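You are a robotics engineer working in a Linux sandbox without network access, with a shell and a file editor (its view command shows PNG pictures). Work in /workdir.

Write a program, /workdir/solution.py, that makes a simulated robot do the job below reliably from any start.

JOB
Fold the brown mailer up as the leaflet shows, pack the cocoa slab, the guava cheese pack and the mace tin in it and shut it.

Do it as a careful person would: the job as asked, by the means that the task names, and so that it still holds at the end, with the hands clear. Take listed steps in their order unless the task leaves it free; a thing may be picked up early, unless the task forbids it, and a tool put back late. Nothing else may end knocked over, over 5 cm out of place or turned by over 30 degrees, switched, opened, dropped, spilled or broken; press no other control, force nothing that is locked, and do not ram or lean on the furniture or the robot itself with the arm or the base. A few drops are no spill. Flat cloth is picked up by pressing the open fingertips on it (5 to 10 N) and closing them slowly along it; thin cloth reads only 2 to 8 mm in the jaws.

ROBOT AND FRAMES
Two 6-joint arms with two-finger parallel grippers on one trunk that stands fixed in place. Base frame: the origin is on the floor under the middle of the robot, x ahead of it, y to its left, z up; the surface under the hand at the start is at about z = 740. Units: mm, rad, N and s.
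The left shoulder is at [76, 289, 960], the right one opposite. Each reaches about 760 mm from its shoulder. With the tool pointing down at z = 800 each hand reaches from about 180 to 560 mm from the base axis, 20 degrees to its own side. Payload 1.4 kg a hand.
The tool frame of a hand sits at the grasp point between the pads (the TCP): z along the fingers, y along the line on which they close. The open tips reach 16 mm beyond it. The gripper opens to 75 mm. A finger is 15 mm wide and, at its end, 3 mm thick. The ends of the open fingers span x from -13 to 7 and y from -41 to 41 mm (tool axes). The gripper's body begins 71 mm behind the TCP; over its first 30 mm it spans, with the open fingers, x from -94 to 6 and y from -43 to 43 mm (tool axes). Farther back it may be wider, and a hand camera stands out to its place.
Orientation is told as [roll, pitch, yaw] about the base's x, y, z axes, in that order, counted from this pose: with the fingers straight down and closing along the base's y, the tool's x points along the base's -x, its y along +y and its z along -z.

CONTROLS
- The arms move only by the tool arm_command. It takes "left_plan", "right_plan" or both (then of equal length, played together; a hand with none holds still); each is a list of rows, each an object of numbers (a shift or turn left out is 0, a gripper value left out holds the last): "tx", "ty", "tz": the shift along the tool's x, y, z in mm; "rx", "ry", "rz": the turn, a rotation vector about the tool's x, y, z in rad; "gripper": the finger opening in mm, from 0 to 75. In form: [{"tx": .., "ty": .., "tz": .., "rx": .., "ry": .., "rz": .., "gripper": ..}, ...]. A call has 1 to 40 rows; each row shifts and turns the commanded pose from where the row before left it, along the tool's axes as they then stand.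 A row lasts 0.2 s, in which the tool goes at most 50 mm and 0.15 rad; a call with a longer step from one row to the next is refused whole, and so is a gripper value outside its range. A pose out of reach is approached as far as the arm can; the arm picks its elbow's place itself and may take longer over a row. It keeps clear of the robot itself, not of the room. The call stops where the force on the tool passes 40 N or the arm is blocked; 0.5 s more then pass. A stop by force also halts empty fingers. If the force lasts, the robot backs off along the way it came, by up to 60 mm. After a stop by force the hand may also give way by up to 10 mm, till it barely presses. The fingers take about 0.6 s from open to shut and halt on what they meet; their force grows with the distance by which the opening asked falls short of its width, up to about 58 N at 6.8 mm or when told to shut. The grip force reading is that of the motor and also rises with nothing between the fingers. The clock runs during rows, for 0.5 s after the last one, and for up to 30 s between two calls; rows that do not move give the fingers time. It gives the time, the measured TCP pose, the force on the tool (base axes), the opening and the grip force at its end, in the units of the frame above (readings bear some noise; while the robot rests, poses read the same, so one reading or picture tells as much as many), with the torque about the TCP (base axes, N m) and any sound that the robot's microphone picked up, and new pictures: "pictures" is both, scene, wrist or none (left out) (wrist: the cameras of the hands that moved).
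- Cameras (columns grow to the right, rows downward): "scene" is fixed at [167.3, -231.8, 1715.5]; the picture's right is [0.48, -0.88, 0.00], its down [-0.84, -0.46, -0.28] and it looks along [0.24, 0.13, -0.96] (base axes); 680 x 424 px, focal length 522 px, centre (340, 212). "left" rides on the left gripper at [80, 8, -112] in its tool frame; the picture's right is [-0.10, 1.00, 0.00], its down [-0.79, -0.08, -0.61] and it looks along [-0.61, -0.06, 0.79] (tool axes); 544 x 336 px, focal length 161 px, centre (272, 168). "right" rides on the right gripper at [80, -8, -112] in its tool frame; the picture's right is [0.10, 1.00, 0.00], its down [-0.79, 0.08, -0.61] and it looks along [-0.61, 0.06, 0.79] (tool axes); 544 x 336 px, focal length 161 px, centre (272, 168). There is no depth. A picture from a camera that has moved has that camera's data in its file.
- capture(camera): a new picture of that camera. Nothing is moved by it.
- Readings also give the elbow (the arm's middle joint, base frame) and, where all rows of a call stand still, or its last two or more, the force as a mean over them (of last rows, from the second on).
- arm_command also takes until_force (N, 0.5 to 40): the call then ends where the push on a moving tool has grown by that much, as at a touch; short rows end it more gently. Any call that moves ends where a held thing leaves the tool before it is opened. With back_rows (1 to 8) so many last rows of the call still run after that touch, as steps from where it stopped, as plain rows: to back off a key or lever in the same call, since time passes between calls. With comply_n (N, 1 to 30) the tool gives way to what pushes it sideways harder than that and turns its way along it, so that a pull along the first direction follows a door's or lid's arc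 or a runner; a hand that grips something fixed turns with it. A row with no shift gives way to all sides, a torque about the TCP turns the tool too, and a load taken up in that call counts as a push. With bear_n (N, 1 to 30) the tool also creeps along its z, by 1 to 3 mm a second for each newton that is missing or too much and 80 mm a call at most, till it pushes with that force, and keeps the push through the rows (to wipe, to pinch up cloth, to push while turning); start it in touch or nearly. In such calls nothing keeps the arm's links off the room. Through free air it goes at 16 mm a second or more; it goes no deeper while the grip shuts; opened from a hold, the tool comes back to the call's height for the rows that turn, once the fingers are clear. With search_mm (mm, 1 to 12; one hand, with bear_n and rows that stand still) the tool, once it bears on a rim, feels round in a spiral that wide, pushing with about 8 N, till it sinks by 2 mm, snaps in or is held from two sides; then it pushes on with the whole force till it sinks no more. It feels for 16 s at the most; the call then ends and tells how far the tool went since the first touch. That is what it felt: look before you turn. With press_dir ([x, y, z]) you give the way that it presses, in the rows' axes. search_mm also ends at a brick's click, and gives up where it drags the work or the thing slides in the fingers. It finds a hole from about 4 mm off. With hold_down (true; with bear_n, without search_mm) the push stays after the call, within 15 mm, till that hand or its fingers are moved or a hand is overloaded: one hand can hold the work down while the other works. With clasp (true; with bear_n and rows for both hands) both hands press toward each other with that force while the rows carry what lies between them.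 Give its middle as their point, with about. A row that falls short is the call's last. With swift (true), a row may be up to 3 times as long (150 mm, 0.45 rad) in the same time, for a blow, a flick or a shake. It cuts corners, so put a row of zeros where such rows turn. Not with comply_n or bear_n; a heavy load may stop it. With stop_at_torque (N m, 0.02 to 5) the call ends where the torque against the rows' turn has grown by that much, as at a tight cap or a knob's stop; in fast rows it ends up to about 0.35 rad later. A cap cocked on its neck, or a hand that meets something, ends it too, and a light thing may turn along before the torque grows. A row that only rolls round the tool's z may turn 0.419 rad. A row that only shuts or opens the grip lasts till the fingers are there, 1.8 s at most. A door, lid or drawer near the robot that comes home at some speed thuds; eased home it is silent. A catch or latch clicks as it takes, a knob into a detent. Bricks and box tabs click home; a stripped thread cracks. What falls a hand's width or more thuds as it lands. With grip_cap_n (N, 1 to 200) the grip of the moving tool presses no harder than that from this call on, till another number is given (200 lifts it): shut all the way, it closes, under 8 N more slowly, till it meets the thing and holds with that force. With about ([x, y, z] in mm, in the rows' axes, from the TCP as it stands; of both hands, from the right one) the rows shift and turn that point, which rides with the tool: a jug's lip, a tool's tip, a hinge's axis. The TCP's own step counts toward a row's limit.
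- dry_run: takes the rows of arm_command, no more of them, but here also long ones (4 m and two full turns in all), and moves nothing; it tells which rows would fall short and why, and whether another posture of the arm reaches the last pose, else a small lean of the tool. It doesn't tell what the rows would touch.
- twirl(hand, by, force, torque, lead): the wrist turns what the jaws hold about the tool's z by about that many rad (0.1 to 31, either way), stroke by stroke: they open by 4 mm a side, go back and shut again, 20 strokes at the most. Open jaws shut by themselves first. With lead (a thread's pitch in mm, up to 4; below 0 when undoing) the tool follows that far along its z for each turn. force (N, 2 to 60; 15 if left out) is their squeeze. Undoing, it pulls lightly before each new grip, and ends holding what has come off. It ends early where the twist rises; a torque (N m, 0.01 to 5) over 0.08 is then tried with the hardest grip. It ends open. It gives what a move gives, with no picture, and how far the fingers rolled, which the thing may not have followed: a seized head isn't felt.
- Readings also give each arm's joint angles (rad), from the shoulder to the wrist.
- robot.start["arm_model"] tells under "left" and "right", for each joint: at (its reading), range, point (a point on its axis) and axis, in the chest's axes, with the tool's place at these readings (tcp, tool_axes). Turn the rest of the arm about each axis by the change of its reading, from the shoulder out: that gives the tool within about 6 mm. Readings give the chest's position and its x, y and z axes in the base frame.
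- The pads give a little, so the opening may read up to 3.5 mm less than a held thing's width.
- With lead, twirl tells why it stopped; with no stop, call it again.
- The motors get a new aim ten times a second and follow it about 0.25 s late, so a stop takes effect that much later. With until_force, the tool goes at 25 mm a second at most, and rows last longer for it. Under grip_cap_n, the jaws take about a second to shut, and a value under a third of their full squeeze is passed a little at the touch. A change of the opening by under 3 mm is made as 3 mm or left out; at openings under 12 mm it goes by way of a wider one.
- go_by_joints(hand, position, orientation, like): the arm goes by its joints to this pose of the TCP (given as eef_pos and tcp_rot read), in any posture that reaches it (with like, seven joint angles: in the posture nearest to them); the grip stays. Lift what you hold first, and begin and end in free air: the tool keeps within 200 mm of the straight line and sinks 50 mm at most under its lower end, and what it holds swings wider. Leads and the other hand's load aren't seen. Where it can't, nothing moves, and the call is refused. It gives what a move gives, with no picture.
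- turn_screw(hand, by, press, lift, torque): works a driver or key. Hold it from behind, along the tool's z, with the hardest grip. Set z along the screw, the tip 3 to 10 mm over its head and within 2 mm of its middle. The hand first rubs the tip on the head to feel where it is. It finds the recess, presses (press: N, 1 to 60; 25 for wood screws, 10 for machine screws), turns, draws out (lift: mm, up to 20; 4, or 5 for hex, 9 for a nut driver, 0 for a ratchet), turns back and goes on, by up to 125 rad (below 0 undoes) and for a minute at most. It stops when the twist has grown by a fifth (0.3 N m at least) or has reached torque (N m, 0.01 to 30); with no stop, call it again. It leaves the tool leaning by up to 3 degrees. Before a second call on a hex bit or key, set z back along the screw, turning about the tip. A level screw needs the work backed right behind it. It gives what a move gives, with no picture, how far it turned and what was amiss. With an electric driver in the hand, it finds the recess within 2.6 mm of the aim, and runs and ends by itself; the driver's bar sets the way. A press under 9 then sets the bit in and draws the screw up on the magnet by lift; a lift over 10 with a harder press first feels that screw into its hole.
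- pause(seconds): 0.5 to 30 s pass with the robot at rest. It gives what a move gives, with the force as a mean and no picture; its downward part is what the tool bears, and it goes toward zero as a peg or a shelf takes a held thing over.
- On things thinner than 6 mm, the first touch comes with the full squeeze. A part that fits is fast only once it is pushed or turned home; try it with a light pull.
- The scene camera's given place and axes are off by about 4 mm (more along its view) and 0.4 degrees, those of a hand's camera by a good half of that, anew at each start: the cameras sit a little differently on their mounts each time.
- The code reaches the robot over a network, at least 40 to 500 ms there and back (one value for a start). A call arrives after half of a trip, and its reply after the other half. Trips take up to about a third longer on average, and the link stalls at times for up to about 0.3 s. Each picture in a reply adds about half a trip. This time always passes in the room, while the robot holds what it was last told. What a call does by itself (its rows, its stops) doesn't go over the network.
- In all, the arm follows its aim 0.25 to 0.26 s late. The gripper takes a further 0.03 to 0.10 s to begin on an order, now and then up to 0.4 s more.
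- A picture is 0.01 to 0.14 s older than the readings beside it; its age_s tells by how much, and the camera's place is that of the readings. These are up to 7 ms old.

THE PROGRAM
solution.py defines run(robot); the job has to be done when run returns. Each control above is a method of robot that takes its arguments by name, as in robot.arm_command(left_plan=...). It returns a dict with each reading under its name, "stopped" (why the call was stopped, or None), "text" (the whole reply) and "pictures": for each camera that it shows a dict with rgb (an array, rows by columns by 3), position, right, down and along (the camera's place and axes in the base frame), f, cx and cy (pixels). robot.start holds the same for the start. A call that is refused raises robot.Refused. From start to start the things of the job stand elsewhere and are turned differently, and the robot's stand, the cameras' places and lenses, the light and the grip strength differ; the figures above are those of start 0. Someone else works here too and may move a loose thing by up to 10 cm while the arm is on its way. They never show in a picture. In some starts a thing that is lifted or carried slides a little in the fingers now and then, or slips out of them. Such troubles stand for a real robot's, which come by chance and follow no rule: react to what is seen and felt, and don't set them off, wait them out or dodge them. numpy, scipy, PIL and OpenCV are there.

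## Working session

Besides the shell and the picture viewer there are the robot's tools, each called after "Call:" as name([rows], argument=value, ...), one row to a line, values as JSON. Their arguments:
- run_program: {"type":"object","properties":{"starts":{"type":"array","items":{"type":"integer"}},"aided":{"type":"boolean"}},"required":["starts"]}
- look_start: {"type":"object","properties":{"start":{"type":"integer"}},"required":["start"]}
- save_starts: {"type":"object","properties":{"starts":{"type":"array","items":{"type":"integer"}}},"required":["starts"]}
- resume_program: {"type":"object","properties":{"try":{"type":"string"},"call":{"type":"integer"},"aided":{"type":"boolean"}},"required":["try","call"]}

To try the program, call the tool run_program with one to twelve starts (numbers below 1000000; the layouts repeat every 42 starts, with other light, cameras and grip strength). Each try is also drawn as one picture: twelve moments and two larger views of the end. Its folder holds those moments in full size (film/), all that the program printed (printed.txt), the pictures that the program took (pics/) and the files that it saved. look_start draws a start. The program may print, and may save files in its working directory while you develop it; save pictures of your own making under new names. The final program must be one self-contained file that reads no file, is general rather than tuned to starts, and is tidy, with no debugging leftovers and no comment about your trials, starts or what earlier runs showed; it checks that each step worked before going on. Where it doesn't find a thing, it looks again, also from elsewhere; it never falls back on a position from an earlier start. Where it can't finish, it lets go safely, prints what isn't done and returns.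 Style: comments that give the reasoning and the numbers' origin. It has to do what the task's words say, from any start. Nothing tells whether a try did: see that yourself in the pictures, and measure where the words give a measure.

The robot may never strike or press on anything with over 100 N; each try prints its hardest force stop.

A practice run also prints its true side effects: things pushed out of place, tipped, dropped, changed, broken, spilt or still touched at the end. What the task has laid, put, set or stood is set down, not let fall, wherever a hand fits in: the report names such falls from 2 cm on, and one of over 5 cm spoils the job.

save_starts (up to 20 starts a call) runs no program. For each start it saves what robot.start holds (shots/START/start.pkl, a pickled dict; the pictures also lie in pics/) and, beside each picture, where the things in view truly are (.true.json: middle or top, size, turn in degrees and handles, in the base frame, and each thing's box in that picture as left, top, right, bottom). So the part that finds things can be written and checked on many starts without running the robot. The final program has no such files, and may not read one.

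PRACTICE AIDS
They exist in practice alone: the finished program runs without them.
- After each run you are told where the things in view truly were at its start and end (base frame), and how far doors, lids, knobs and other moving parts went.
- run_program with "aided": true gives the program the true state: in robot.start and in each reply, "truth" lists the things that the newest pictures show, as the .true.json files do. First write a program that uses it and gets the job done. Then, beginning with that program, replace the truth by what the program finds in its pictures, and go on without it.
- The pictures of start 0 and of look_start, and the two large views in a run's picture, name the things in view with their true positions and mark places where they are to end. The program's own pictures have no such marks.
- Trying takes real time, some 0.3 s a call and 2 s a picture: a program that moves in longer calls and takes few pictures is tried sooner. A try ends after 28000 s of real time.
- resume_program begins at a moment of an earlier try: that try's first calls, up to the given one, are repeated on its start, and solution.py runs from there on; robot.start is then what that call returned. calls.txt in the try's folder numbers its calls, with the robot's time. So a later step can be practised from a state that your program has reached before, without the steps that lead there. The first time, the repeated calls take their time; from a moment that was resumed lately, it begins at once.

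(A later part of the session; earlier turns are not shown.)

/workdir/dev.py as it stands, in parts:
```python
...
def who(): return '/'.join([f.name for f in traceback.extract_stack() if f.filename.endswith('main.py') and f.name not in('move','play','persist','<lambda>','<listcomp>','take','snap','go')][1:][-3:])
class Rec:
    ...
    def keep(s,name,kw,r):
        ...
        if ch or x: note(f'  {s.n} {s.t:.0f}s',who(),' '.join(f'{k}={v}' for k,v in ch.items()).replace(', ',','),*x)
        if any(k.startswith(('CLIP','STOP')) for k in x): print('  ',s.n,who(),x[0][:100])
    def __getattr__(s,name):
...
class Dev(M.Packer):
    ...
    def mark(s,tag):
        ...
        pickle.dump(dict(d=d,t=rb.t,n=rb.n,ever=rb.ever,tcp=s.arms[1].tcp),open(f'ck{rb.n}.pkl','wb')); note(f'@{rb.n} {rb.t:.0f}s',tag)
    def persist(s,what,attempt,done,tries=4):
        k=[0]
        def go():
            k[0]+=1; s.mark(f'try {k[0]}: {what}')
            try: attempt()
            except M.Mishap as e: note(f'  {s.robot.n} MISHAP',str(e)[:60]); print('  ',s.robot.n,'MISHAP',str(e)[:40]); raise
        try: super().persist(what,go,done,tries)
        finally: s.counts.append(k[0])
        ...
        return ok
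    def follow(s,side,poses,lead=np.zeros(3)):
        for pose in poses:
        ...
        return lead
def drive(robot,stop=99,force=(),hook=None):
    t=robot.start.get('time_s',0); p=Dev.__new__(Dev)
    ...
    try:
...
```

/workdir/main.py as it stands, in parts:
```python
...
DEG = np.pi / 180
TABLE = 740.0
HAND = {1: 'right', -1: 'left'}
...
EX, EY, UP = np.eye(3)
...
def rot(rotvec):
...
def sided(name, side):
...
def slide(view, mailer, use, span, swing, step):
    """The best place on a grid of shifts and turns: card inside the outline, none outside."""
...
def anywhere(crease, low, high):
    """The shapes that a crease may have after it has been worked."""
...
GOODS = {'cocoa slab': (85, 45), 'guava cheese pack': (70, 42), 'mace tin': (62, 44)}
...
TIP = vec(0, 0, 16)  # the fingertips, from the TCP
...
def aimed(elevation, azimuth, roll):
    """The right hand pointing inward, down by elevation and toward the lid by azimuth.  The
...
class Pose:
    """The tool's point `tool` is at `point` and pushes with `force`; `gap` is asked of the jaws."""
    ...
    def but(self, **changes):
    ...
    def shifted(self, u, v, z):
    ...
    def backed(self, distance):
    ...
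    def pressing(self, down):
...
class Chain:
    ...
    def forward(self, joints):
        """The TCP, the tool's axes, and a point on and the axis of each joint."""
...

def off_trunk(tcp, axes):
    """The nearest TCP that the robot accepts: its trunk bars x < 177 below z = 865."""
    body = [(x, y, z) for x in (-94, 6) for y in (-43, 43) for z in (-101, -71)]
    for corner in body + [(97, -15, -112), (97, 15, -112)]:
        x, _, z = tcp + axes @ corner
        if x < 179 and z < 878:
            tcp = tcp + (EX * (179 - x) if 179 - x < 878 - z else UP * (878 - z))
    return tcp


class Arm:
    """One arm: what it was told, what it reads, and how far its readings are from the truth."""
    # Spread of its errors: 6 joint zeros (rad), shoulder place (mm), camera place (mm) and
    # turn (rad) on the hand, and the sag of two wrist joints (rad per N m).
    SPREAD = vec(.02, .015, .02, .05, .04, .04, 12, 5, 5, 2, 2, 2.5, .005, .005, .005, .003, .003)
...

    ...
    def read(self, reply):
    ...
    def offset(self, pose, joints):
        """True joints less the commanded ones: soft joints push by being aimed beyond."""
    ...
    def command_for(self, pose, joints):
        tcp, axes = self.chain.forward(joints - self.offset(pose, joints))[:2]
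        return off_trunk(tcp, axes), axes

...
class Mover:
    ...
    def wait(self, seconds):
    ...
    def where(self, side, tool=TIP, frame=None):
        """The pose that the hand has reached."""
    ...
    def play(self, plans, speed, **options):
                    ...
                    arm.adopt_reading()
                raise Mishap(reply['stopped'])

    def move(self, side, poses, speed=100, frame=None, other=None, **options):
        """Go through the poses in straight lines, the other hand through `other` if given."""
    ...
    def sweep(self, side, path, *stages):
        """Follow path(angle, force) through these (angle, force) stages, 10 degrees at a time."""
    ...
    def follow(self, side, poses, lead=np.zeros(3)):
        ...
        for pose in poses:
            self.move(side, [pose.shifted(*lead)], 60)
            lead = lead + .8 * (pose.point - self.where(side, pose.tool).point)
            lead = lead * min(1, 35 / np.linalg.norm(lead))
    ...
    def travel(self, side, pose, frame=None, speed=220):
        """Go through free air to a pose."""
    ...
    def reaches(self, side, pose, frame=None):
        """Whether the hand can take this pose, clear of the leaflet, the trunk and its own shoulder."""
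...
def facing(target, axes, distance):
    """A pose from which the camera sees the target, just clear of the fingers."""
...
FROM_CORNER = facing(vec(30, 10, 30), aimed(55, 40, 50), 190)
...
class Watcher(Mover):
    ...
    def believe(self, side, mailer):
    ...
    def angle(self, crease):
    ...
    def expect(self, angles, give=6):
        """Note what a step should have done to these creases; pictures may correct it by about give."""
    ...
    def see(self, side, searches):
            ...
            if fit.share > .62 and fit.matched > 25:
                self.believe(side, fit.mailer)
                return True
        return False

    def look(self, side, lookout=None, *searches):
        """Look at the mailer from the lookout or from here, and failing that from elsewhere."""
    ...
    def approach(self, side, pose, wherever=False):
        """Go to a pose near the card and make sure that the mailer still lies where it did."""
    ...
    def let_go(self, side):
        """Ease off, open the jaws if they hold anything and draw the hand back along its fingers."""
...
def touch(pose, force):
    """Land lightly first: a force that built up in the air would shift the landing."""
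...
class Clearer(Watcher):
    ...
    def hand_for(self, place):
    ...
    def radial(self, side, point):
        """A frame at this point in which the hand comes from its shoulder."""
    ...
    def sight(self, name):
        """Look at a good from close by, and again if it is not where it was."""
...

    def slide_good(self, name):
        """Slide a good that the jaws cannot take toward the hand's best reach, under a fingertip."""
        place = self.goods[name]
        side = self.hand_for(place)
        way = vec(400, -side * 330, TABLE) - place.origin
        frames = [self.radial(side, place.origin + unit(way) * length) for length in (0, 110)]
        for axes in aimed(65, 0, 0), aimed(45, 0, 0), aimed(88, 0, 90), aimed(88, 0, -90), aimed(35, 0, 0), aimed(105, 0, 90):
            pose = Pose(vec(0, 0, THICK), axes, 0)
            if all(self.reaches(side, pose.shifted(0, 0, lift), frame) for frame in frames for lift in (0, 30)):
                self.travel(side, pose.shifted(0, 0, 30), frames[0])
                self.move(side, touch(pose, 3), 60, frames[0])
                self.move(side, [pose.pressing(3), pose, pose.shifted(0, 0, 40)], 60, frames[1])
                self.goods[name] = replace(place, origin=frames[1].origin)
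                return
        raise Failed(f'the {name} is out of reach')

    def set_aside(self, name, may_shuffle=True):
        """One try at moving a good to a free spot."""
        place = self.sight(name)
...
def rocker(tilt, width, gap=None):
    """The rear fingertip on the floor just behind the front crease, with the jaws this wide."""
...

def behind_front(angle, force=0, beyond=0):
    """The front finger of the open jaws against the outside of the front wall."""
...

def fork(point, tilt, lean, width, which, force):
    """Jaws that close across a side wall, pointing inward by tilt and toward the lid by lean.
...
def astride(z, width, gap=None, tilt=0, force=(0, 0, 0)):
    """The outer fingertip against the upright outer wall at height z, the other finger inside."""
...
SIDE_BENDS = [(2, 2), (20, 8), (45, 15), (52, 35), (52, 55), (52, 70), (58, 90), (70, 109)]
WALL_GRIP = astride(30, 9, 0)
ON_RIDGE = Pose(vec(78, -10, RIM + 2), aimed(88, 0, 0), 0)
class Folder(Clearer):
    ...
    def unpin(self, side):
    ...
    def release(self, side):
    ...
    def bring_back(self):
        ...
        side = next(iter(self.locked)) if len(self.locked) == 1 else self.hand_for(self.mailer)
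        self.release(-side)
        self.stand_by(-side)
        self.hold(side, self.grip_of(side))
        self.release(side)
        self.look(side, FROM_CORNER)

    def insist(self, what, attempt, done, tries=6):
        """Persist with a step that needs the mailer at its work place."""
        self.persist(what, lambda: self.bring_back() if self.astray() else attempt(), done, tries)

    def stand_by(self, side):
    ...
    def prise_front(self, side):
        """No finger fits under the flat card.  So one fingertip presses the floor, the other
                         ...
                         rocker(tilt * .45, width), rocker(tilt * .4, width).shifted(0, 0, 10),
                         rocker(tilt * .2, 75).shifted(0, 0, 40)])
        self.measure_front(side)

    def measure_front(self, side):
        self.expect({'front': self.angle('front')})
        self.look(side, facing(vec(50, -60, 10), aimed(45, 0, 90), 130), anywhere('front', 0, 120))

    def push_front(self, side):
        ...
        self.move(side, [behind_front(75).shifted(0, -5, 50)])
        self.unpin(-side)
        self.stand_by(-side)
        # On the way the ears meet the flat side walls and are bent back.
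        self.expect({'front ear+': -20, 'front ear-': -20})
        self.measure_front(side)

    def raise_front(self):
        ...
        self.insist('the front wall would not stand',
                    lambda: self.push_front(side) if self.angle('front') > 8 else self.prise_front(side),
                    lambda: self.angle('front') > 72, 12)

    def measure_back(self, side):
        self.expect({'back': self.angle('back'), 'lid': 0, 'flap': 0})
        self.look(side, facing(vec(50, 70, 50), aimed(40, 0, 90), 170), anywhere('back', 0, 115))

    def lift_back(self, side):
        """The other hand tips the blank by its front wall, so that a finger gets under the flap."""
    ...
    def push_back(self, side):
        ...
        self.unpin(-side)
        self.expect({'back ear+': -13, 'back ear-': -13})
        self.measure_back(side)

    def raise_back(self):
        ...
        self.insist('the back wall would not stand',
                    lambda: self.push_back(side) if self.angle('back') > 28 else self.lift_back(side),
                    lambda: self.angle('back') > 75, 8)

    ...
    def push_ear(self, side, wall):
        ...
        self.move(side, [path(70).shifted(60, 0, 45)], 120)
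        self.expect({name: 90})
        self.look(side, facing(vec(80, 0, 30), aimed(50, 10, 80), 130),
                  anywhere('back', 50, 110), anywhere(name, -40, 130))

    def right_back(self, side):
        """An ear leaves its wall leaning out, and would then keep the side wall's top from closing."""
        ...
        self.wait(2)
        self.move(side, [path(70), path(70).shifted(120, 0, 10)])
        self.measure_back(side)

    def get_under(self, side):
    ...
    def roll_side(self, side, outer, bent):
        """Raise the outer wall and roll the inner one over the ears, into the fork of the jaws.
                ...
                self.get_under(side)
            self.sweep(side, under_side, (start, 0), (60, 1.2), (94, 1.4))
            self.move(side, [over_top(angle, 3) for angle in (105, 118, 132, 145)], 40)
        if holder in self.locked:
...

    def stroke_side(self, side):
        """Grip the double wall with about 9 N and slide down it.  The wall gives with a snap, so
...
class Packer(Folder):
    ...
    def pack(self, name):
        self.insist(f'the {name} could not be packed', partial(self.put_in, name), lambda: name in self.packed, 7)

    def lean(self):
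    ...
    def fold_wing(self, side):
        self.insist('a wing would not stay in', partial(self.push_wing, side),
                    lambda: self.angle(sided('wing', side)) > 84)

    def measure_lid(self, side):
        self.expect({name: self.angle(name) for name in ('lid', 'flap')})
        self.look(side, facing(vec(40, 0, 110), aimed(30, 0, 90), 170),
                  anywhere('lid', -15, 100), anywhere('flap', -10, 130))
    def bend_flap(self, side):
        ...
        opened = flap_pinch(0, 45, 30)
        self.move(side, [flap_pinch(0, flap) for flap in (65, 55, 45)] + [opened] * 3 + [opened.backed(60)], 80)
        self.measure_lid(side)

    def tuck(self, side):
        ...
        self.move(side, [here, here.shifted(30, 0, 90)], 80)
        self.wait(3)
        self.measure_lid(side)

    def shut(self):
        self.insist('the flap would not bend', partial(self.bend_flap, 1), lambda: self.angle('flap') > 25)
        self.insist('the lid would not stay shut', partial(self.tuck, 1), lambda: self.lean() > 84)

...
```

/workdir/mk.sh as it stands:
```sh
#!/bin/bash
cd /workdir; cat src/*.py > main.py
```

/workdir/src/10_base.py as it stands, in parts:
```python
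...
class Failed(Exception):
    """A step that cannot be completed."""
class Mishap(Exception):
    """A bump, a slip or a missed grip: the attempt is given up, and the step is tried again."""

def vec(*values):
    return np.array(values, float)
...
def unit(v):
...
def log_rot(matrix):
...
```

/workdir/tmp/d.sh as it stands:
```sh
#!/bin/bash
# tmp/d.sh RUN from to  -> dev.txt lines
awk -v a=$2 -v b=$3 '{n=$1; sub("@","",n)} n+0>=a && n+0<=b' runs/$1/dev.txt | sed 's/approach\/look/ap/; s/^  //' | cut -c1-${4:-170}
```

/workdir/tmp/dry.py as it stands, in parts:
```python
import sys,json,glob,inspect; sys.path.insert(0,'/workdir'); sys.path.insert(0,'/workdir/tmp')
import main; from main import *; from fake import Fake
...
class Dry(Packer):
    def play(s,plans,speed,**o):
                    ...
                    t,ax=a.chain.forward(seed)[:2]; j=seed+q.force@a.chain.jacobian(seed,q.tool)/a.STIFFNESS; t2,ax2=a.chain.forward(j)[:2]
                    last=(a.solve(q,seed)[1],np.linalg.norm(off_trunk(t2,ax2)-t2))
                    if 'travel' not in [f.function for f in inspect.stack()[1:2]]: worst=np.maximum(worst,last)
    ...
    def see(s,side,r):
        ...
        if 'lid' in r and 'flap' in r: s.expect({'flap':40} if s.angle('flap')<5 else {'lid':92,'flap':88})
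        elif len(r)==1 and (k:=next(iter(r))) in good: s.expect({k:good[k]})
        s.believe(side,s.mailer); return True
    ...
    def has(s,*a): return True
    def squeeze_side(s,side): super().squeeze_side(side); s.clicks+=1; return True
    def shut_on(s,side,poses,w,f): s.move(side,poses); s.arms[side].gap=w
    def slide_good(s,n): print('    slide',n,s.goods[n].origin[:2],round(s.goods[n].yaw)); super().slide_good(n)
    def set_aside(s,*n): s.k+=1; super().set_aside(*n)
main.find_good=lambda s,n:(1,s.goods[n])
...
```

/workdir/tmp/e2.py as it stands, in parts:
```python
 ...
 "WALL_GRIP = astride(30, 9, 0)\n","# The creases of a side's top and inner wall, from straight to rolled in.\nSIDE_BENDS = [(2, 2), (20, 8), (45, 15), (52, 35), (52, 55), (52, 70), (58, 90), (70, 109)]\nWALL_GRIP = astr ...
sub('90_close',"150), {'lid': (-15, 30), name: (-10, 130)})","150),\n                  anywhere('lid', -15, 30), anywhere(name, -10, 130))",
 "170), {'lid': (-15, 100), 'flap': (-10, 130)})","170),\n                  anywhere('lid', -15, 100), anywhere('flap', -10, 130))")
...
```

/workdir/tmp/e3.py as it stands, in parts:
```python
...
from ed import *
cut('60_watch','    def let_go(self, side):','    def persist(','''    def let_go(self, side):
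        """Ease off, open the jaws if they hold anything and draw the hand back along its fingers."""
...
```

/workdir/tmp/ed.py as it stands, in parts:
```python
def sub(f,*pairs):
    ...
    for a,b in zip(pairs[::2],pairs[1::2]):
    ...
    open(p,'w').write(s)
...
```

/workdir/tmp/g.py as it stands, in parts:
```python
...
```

```bash
cd /workdir && tmp/d.sh 081_start6 318 334 150;  python tmp/g.py 081_start6 329 340 left | paste - - -; tmp/d.sh 081_start6 395 428 130 | head -12; echo; tmp/d.sh 081_start29 141 205 150 | grep -v "/ap ok"
```

```text
319 see l right_back/measure_back/look ok 1 0.87/146 [0 2 0] B:91/92
@319 667s try 1: a side wall would not lock
322 see l get_under/ap ok 1 0.88/131 [2 4 1] 
323 672s lock_side/roll_side/get_under F=88 B=90 fe+=-29 at=(387,-11,746,-90,2) r[ 57 -52  54]g2.7
324 674s lock_side/roll_side/get_under F=91 o-=4 t-=2 i-=2 at=(390,-21,742,-92,1) l[188  15   0]g0.0
325 676s lock_side/roll_side/get_under t-=4 i-=4 at=(389,-19,741,-92,0) r[ 60 -51  44]g2.7
326 681s lock_side/roll_side/sweep fe-=89 o-=86 t-=6 i-=6 at=(390,-14,741,-91,0) l[ 74   7 101]g44.5
327 683s insist/lock_side/roll_side o-=90 t-=23 i-=11 l[62 11 82]g44.5
328 685s insist/lock_side/roll_side t-=66 i-=36 l[74 12 59]g44.9
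329 687s insist/lock_side/roll_side be-=96 t-=72 i-=77 l[78  9 15]g44.9
330 690s insist/lock_side/squeeze_side be-=90 t-=70 i-=110 at=(390,-9,742,-91,0) l[79 10 14]g8.6
331 691s lock_side/squeeze_side/stroke_side t-=66 l[78  9 24]g12.9
332 693s lock_side/squeeze_side/stroke_side B=88 t-=68 i-=112 l[78  9 24]g9.4
334 696s insist/lock_side/squeeze_side t-=66 i-=108 l[77 10 21]g14.0
329 44.9 0.9 1 25 72 77 	330 8.6 32.8 0 23 70 110 	331 12.9 1.0 0 33 66 110 
332 9.4 8.4 -1 33 68 112 	333 9.4 8.4 0 32 68 112 	334 14.0 1.0 0 30 66 108 
335 8.6 33.6 4 29 68 112 	336 12.9 0.5 -1 33 65 110 	337 9.0 8.4 1 33 67 113 
338 9.0 7.6 4 32 67 113 	339 14.0 0.4 2 30 65 109 	340 8.6 36.7 4 29 67 113 
396 795s insist/lock_side/squeeze_side i-=111 l[88  4 21]g14.0
397 796s insist/lock_side/squeeze_side i-=115 l[91  5 21]g8.6
398 798s lock_side/squeeze_side/stroke_side i-=113 l[89  3 22]g12.9
399 800s lock_side/squeeze_side/stroke_side i-=116 l[90  3 22]g9.0
401 803s insist/lock_side/squeeze_side i-=112 l[89  5 22]g14.0
402 805s insist/lock_side/squeeze_side i-=116 l[91  4 22]g9.0
403 806s lock_side/squeeze_side/stroke_side i-=113 l[89  4 22]g12.9
404 808s lock_side/squeeze_side/stroke_side i-=116 l[90  2 22]g9.0
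406 812s insist/lock_side/squeeze_side i-=113 l[89  3 21]g14.0
407 814s insist/lock_side/squeeze_side i-=116 l[90  3 21]g8.6
408 816s lock_side/squeeze_side/stroke_side i-=113 l[89  3 22]g12.9
409 817s lock_side/squeeze_side/stroke_side i-=116 l[90  3 22]g9.0

@141 231s STEP the front wall
@141 231s try 1: the front wall would not stand
146 see l insist/prise_front/look ok 1 0.93/88 [ 2 -4  0] 
147 238s insist/prise_front  CLIP left  row 7: would meet the robot's body; short by 6.0 mm and 0.017 rad) l[ 36 -51   3]g74.9
148 239s insist/prise_front at=(337,-15,742,-107,0) l[ 36 -53   3]g59.4
149 240s insist/prise_front F=13 l[ 37 -59   3]g58.0
150 242s insist/prise_front F=28 l[ 36 -57   5]g58.0
152 247s insist/prise_front F=9 at=(339,-15,742,-107,0) l[ 30 -43  52]g74.9
155 see l prise_front/measure_front/look ok 1 0.94/95 [ 1 -2  0] F:5/9
@155 252s try 2: the front wall would not stand
160 see l insist/prise_front/look ok 1 0.94/85 [ 2 -4  0] 
161 260s insist/prise_front  CLIP left  row 8: would meet the robot's body; short by 7.0 mm and 0.017 rad) l[ 33 -52   3]g74.9
162 262s insist/prise_front at=(337,-15,742,-107,0) l[ 33 -51   3]g62.6
163 262s insist/prise_front F=22 l[ 33 -56   3]g60.1
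164 264s insist/prise_front F=37 l[ 33 -55   4]g60.1
166 269s insist/prise_front F=16 at=(339,-15,742,-107,0) l[ 31 -43  51]g74.9
169 see l prise_front/measure_front/look ok 1 0.88/87 [ 0 -2  0] F:12/16
@169 273s try 3: the front wall would not stand
176 286s insist/push_front  CLIP left  row 2: would meet the robot's body; short by 6.0 mm and 0.0 rad) l[  22 -126   39]g74.9
185 see l push_front/measure_front/look ok 1 0.70/78 [-2 -3  0] F:19/16 fe+:-20/0 fe-:-18/0
@185 331s try 4: the front wall would not stand
192 344s insist/push_front  CLIP left  row 2: would meet the robot's body; short by 6.0 mm and 0.0 rad) l[  24 -128   41]g74.9
201 see l push_front/measure_front/look ok 1 0.69/79 [-2 -3  0] F:19/16 fe+:-20/0 fe-:-19/0
@201 388s try 5: the front wall would not stand
```

```bash
cd /workdir && cat > tmp/e4.py <<'EOF'
import sys; sys.path.insert(0,'/workdir/tmp')
from ed import *
cut('40_arm','def off_trunk(','class Arm:','''def off_trunk(tcp, axes):
    """The pose leant about the fingertips until the robot accepts it: its trunk bars x < 177 below z = 865."""
    tip = tcp + axes @ TIP
    body = [(x, y, z) for x in (-94, -44, 6) for y in (-43, 43) for z in (-101, -71)]
    for corner in body + [(97, -15, -112), (97, 15, -112)]:
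        lever = axes @ (corner - TIP)
        x, _, z = tip + lever
        if (short := np.interp(z, [875, 900], [181, 100]) - x) > 0 and z < 900:
            across = np.cross(lever, EX)
            axes = rot(across * min(short, 40) / (across @ across)) @ axes
    return tip - axes @ TIP, axes


''')
sub('10_base','def vec(*values):','''class Slip(Mishap):
    """A move has been stopped because something left the jaws."""


def vec(*values):''')
sub('50_motion',"raise Mishap(reply['stopped'])","raise (Slip if 'left the tool' in reply['stopped'] else Mishap)(reply['stopped'])",
"""            self.move(side, [pose.shifted(*lead)], 60)
""","""            for _ in range(3):  # card that slides between the open jaws may stop the move
                with suppress(Slip):
                    self.move(side, [pose.shifted(*lead)], 60)
                    break
""")
cut('60_watch','    def persist(','','''    def persist(self, what, attempt, done, tries=4, measure=lambda: None):
        """Repeat an attempt, and a look at what it did, until it has worked.  After a mishap
        both hands start afresh."""
        for _ in range(tries):
            if done():
                return
            try:
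                attempt()
            except Mishap:
                for side in HAND:
                    self.let_go(side)
            measure()
        if not done():
            raise Failed(what)


''')
cut('70_table','    def slide_good(','    def set_aside(','''    def slide_good(self, name):
        """Push a good that the jaws cannot take toward the hand's best reach."""
        place = self.goods[name]
        side = self.hand_for(place)
        way = unit(vec(400, -side * 330, TABLE) - place.origin)
        behind = abs(way @ place.axes)[:2] @ GOODS[name][:2] / 2
        frames = [self.radial(side, place.origin + way * (length - behind)) for length in (-14, 80)]
        for axes in aimed(80, 0, 0), aimed(65, 0, 0), aimed(50, 0, 0), aimed(88, 0, 90), aimed(88, 0, -90), aimed(40, 0, 0):
            pose = Pose(vec(0, 0, 5), axes, 0)
            if all(self.reaches(side, pose.shifted(0, 0, lift), frame) for frame in frames for lift in (0, 30)):
                self.travel(side, pose.shifted(0, 0, 30), frames[0])
                self.move(side, [pose], 60, frames[0])
                self.move(side, [pose, pose.shifted(0, 0, 50)], 60, frames[1])
                self.goods[name] = replace(place, origin=place.origin + way * 70)
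                return self.sight(name)
        raise Failed(f'the {name} is out of reach')

''')
f='80_fold'
sub(f,'''    def insist(self, what, attempt, done, tries=6):''','''    def insist(self, what, attempt, measure, done, tries=6):''',"else attempt(), done, tries)","else attempt(), done, tries, measure)",
"rocker(tilt * .2, 75).shifted(0, 0, 40)])\n        self.measure_front(side)\n","rocker(tilt * .2, 75).shifted(0, 0, 40)])\n",
"""        # On the way the ears meet the flat side walls and are bent back.
        self.expect({'front ear+': -20, 'front ear-': -20})
        self.measure_front(side)
""","",
"""        self.expect({'front': self.angle('front')})
        self.look(side, facing(vec(50, -60, 10), aimed(45, 0, 90), 130), anywhere('front', 0, 120))""",
"""        self.look(side, facing(vec(50, -60, 10), aimed(45, 0, 90), 130), wall_shapes('front', -22))""",
"else self.prise_front(side),\n                    lambda:","else self.prise_front(side),\n                    partial(self.measure_front, side), lambda:",
"""    def measure_back(self, side):
        self.expect({'back': self.angle('back'), 'lid': 0, 'flap': 0})
        self.look(side, facing(vec(50, 70, 50), aimed(40, 0, 90), 170), anywhere('back', 0, 115))""",
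"""    def measure_back(self, side, shapes):
        self.expect({'lid': 0, 'flap': 0})
        self.look(side, facing(vec(50, 70, 50), aimed(40, 0, 90), 170), shapes)""",
"        self.unpin(-side)\n        self.measure_back(side)\n","        self.unpin(-side)\n",
"        self.expect({'back ear+': -13, 'back ear-': -13})\n        self.measure_back(side)\n","",
"else self.lift_back(side),\n                    lambda:","else self.lift_back(side),\n                    partial(self.measure_back, side, wall_shapes('back', -15)), lambda:",
"""        self.expect({name: 90})
        self.look(side, facing(vec(80, 0, 30), aimed(50, 10, 80), 130),
                  anywhere('back', 50, 110), anywhere(name, -40, 130))""",
"""        self.expect({name: 90})

    def measure_ear(self, side, wall):
        self.look(side, facing(vec(80, 0, 30), aimed(50, 10, 80), 130),
                  anywhere('back', 50, 110), anywhere(sided(wall + ' ear', side), -40, 130))""",
"path(70).shifted(120, 0, 10)])\n        self.measure_back(side)\n","path(70).shifted(120, 0, 10)])\n",
"def behind_front(",'''def wall_shapes(wall, ears):
    """What the front or back wall may look like.  Once it has been pushed far enough to stand,
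    its ears have met the flat side walls and are bent back."""
    return [{**shape, **dict.fromkeys((wall + ' ear+', wall + ' ear-'), np.interp(shape[wall], [66, 86], [0, ears]))}
            for shape in anywhere(wall, 0, 118)]


def behind_front(''',
"""            self.sweep(side, under_side, (start, 0), (60, 1.2), (94, 1.4))
""","""            # Half way up, see that the side is on the finger, and whether the box has shifted.
            half = max(45, start + 10)
            self.sweep(side, under_side, (start, 0), (half, 1))
            self.look(side, None, anywhere(sided('outer', side), 0, 80))
            if self.angle(sided('outer', side)) < 20:
                raise Mishap('the finger is not under the side')
            self.sweep(side, under_side, (half, 1), (94, 1.4))
""")
cut(f,'    def stroke_side(self, side):','','''    def stroke_side(self, side, width):
        """Grip the double wall lightly and pull it down until the tab clicks or the pads slide.
        The wall gives with a snap, so the grip often comes out too hard; it is then taken anew,
        with a corrected width (8.5 N per mm).  Returns that width."""
        arm, clicks = self.arms[side], self.clicks
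        for _ in range(5):
            self.move(side, [astride(20, 9, 13.5)] * 2 + [astride(28, 9, 13.5)] * 2)
            grip = astride(28, 9, width)
            self.move(side, [grip] * 4)
            width = min(width + np.clip((arm.squeeze - 12) / 8.5, -.6, .3), 9.6)
            if 6 < arm.squeeze < 18 or self.clicks > clicks:
                break
        for down in 12, 17, 22:
            if self.clicks == clicks and self.where(side, grip.tool).point[2] > 17:
                self.move(side, [grip.pressing(down)] * 2)
        self.move(side, [grip.shifted(0, 0, -6)])
        return width

    def squeeze_side(self, side):
        """A hard squeeze low down brings the tab to its slot, but the pads then keep the inner
        wall from sinking.  So a light stroke follows, and both are repeated until the tab clicks."""
        arm, clicks, light = self.arms[side], self.clicks, 7.8
        for force in 30, 36, 42, 42, 42:
            widths = [w for w in (40, 33, 26, 20, 15, 11) if w < arm.gap] + [10] * 5
            self.move(side, [astride(16, width, 0) for width in widths], 60, grip_cap_n=force)
            if 7 < arm.gap < 10 and self.clicks == clicks:
                light = self.stroke_side(side, light)
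            if arm.gap < 7 or self.clicks > clicks:  # under 7 mm it is no double wall
                return
            self.move(side, [astride(18, 9, arm.gap + 5)] * 2)

    def measure_side(self, side):
        if side not in self.locked:
            self.release(-side)
            self.look(side, FROM_CORNER, [dict(zip(side_creases(side), (outer, *bend)))
                                          for outer in range(0, 92, 3) for bend in SIDE_BENDS])

    def lock_side(self, side):
        """One try at rolling a side wall in until its tab clicks.  A press on the ridge levels it,
        and also sends home a tab that has only just entered its slot."""
        outer, top, inner = map(self.angle, side_creases(side))
        clicks = self.clicks
        if outer > 75:
            self.approach(side, WALL_GRIP.but(gap=45).shifted(0, 0, 60))
            self.move(side, [astride(16, 20, 45)], 80)
        else:
            self.expect(dict(zip(side_creases(side), (outer, top, inner))))
            self.roll_side(side, outer, top + inner)
        self.squeeze_side(side)
        # Without the click the wall may spring open, so the jaws make room for it.
        width = 26 if self.clicks > clicks else 70
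        self.move(side, [astride(20, part, width) for part in np.linspace(9, width, 4)] + [astride(100, width)], 80)
        if self.clicks == clicks:
            self.measure_side(side)
            if self.angle(sided('outer', side)) < 82:
                return
        ears = [sided(wall + ' ear', side) for wall in ('front', 'back')]
        self.expect({**dict.fromkeys(ears + ['front', 'back'], 89), **dict(zip(side_creases(side), (90, 86, 94)))}, .5)
        self.approach(side, ON_RIDGE.shifted(0, 0, 45), wherever=True)
        self.move(side, touch(ON_RIDGE, 20) + [ON_RIDGE.pressing(20)] * 4, 60)
        self.move(side, [ON_RIDGE, ON_RIDGE.shifted(0, 0, 40)], 80)

    def fold_side(self, side):
        def check():
            if self.clicks > clicks:
                self.locked.add(side)
            self.measure_side(side)

        for wall in ('front', 'back') if self.locked else ('back', 'front'):
            self.insist(f'a {wall} ear would not stay in', partial(self.push_ear, side, wall),
                        partial(self.measure_ear, side, wall), lambda: self.angle(sided(wall + ' ear', side)) > 72)
        if not self.locked:
            self.insist('the back wall would not stay upright', partial(self.right_back, side),
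                        partial(self.measure_back, side, anywhere('back', 30, 115)), lambda: self.angle('back') > 82)
        clicks = self.clicks
        self.insist('a side wall would not lock', partial(self.lock_side, side), check, lambda: side in self.locked)
        self.release(-side)


''')
sub(f,"def fork(point",'''def side_creases(side):
    return [sided(name, side) for name in ('outer', 'top', 'inner')]


def fork(point''')
sub('90_close',"partial(self.put_in, name), lambda: name in self.packed, 7)","partial(self.put_in, name), lambda: None,\n                    lambda: name in self.packed, 7)",
"""        self.release(-side)
        self.stand_by(-side)
        self.expect({name: 95, 'lid': self.angle('lid')})
        self.look(side, facing(vec(40, 30, 110), aimed(60, 60, 40), 150),
                  anywhere('lid', -15, 30), anywhere(name, -10, 130))""","""        self.expect({name: 95})

    def measure_wing(self, side):
        self.release(-side)
        self.stand_by(-side)
        self.look(side, facing(vec(40, 30, 110), aimed(60, 60, 40), 150),
                  anywhere('lid', -15, 30), anywhere(sided('wing', side), -10, 130))""",
"partial(self.push_wing, side),\n","partial(self.push_wing, side), partial(self.measure_wing, side),\n",
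"        self.expect({name: self.angle(name) for name in ('lid', 'flap')})\n","",
"[opened.backed(60)], 80)\n        self.measure_lid(side)\n","[opened.backed(60)], 80)\n",
"        self.wait(3)\n        self.measure_lid(side)\n","        self.wait(3)\n",
"""        self.insist('the flap would not bend', partial(self.bend_flap, 1), lambda: self.angle('flap') > 25)
        self.insist('the lid would not stay shut', partial(self.tuck, 1), lambda: self.lean() > 84)""",
"""        measure = partial(self.measure_lid, 1)
        self.insist('the flap would not bend', partial(self.bend_flap, 1), measure, lambda: self.angle('flap') > 25)
        self.insist('the lid would not stay shut', partial(self.tuck, 1), measure, lambda: self.lean() > 84)""")
sub('dev.py','def persist(s,what,attempt,done,tries=4):','def persist(s,what,attempt,done,*a):','super().persist(what,go,done,tries)','super().persist(what,go,done,*a)')
cut('dev.py','    def follow(s,side','def drive','')
EOF
python tmp/e4.py && ./mk.sh && python - <<'EOF'
import re
s=open('/workdir/tmp/dry.py').read()
s=s.replace("elif len(r)==1 and (k:=next(iter(r))) in good: s.expect({k:good[k]})","elif len(r) in(1,3) and (k:=r[0]) in good: s.expect({k:good[k]})\n        elif len(r)==1 and 'outer' in r[0]: s.expect({r[0]:45})")
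s=s.replace("    def squeeze_side(s,side): super().squeeze_side(side); s.clicks+=1; return True","    def squeeze_side(s,side): super().squeeze_side(side); s.stroke_side(side,8); s.clicks+=1")
open('/workdir/tmp/dry.py','w').write(s)
EOF
timeout 280 python tmp/dry.py 34 335 1 | grep -v "^[a-z]" | cut -c1-150; timeout 280 python tmp/dry.py all | cut -c1-250
```

```text
Traceback (most recent call last):
  File "/workdir/tmp/dry.py", line 56, in <module>
    for name,st in p.steps()[1:]: print(name,p.robot.rows*.2); st()
                                                               ~~^^
  File "/workdir/main.py", line 1365, in clear_table
    self.persist(f'the {name} stays in the way', partial(self.set_aside, name),
    ~~~~~~~~~~~~^^^^^^^^^^^^^^^^^^^^^^^^^^^^^^^^^^^^^^^^^^^^^^^^^^^^^^^^^^^^^^^
  File "/workdir/main.py", line 1143, in persist
    if done():
       ~~~~^^
  File "/workdir/main.py", line 1367, in <lambda>
    and self.grip_for(self.goods[name], [self.PACKING_TILT]), 6)
        ~~~~~~~~~~~~~^^^^^^^^^^^^^^^^^^^^^^^^^^^^^^^^^^^^^^^
  File "/workdir/main.py", line 1253, in grip_for
    return next(((tilt, frame) for tilt in tilts for frame in frames
  File "/workdir/main.py", line 1254, in <genexpr>
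    if all(self.reaches(side, take(tilt, lift), frame) for lift in (0, 60))), None)
       ~~~^^^^^^^^^^^^^^^^^^^^^^^^^^^^^^^^^^^^^^^^^^^^^^^^^^^^^^^^^^^^^^^^^
  File "/workdir/main.py", line 1254, in <genexpr>
    if all(self.reaches(side, take(tilt, lift), frame) for lift in (0, 60))), None)
           ~~~~~~~~~~~~^^^^^^^^^^^^^^^^^^^^^^^^^^^^^^^
  File "/workdir/main.py", line 944, in reaches
    return (miss + np.linalg.norm(off_trunk(tcp, axes) - tcp) < 1 and (on_map(self.board, centres) - radii).min() > 12
                                  ~~~~~~~~~~~~~~~~~~~~~^~~~~
ValueError: setting an array element with a sequence. The requested array has an inhomogeneous shape after 2 dimensions. The detected shape was (2, 3) + inhomogeneous part.
Traceback (most recent call last):
  File "/workdir/tmp/dry.py", line 50, in <module>
    p.clear_table(); k=p.k; bad=[m for m in GOODS if not p.grip_for(p.goods[m],[25])]
    ~~~~~~~~~~~~~^^
  File "/workdir/main.py", line 1365, in clear_table
    self.persist(f'the {name} stays in the way', partial(self.set_aside, name),
    ~~~~~~~~~~~~^^^^^^^^^^^^^^^^^^^^^^^^^^^^^^^^^^^^^^^^^^^^^^^^^^^^^^^^^^^^^^^
  File "/workdir/main.py", line 1143, in persist
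    if done():
       ~~~~^^
  File "/workdir/main.py", line 1367, in <lambda>
    and self.grip_for(self.goods[name], [self.PACKING_TILT]), 6)
        ~~~~~~~~~~~~~^^^^^^^^^^^^^^^^^^^^^^^^^^^^^^^^^^^^^^^
  File "/workdir/main.py", line 1253, in grip_for
    return next(((tilt, frame) for tilt in tilts for frame in frames
  File "/workdir/main.py", line 1254, in <genexpr>
    if all(self.reaches(side, take(tilt, lift), frame) for lift in (0, 60))), None)
       ~~~^^^^^^^^^^^^^^^^^^^^^^^^^^^^^^^^^^^^^^^^^^^^^^^^^^^^^^^^^^^^^^^^^
  File "/workdir/main.py", line 1254, in <genexpr>
    if all(self.reaches(side, take(tilt, lift), frame) for lift in (0, 60))), None)
           ~~~~~~~~~~~~^^^^^^^^^^^^^^^^^^^^^^^^^^^^^^^
  File "/workdir/main.py", line 944, in reaches
    return (miss + np.linalg.norm(off_trunk(tcp, axes) - tcp) < 1 and (on_map(self.board, centres) - radii).min() > 12
                                  ~~~~~~~~~~~~~~~~~~~~~^~~~~
ValueError: setting an array element with a sequence. The requested array has an inhomogeneous shape after 2 dimensions. The detected shape was (2, 3) + inhomogeneous part.
```

```bash
cd /workdir && python - <<'EOF'
import sys; sys.path.insert(0,'/workdir/tmp')
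from ed import *
sub('50_motion','off_trunk(tcp, axes) - tcp','off_trunk(tcp, axes)[0] - tcp')
sub('40_arm',"""        tcp, axes = self.chain.forward(joints - self.offset(pose, joints))[:2]
        return off_trunk(tcp, axes), axes""","""        return off_trunk(*self.chain.forward(joints - self.offset(pose, joints))[:2])""")
sub('tmp/dry.py','off_trunk(t2,ax2)-t2','log_rot(off_trunk(t2,ax2)[1]@ax2.T)/DEG')
EOF
./mk.sh
(timeout 280 python tmp/dry.py 34 330 1 2>&1| grep -v "^[a-z]" | cut -c1-150 | tail -12) & timeout 500 python tmp/dry.py all 2>&1 | cut -c1-250 | tail -30; wait
```

```text
    ['prise_front', 'insist'] -1 miss,trunk [0. 7.] at [-35. -48.   3.] lim [] []
    ['push_front', 'insist'] -1 miss,trunk [ 0. 11.] at [ -24. -113.    6.] lim [] []
    ['push_front'] -1 miss,trunk [0. 4.] at [-24.  -4.  27.] lim [] []
    ['push_back'] 1 miss,trunk [ 0. 13.] at [45.  4. 32.] lim [] []
    ['push_back'] 1 miss,trunk [0. 9.] at [50. 68. 81.] lim [] []
0 2 []; 1 2 []; 2 2 [];     slide mace tin [ 626. -364.] -76
3 3 []; 4 1 []; 5 2 []; 6 2 []; 7 3 []; 8 3 []; 9 2 []; 10 2 []; 11 2 []; 12 2 []; 13 2 []; 14 2 [];     slide cocoa slab [596. 205.] 81
15 3 []; 16 2 [];     ['pick', 'set_aside'] -1 miss,trunk [0. 2.] at [339.  93.   4.] lim [] []
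    ['pick', 'set_aside'] -1 miss,trunk [0. 2.] at [339.  93.  26.] lim [] []
17 2 []; 18 2 []; 19 3 []; 20 4 []; 21 3 [];     slide cocoa slab [651. 362.] 72
22 1 []; 23 3 []; 24 3 []; 25 2 []; 26 2 []; 27 2 [];     slide mace tin [ 589. -315.] 84
28 4 []; 29 2 []; 30 2 []; 31 2 []; 32 3 []; 33 3 []; 34 2 []; 35 1 [];     ['pick', 'set_aside'] 1 miss,trunk [0. 3.] at [224. 245.   4.] lim [] []
    ['pick', 'set_aside'] 1 miss,trunk [0. 3.] at [224. 245.  26.] lim [] []
36 3 []; 37 3 []; 38 2 []; 39 2 []; 40 2 []; 41 3 []; 
```

```bash
cd /workdir && python - <<'EOF'
import sys; sys.path.insert(0,'/workdir/tmp')
from ed import *
sub('60_watch',"""                self.believe(side, fit.mailer)
                return True""","""                self.believe(side, fit.mailer)
                self.expect({name: self.angle(name) for shapes in searches for name in shapes[0]})
                return True""")
sub('dev.py',"            k[0]+=1; s.mark(","            if s.robot.n>760: raise M.Failed('dev: too long')\n            k[0]+=1; s.mark(",
"if any(k.startswith(('CLIP','STOP')) for k in x): print('  ',s.n,who(),x[0][:100])","if any(k.startswith(('CLIP','STOP')) for k in x) and s.__dict__.setdefault('said',[]).count(who())<1: s.said.append(who()); print('  ',s.n,who(),x[0][:100])",
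"; print('  ',s.robot.n,'MISHAP',str(e)[:40]); raise","; 'stopped' in str(e) or print('  ',s.robot.n,'MISHAP',str(e)[:40]); raise")
EOF
./mk.sh; python -c "import dev"
```

```text
(no output)
```

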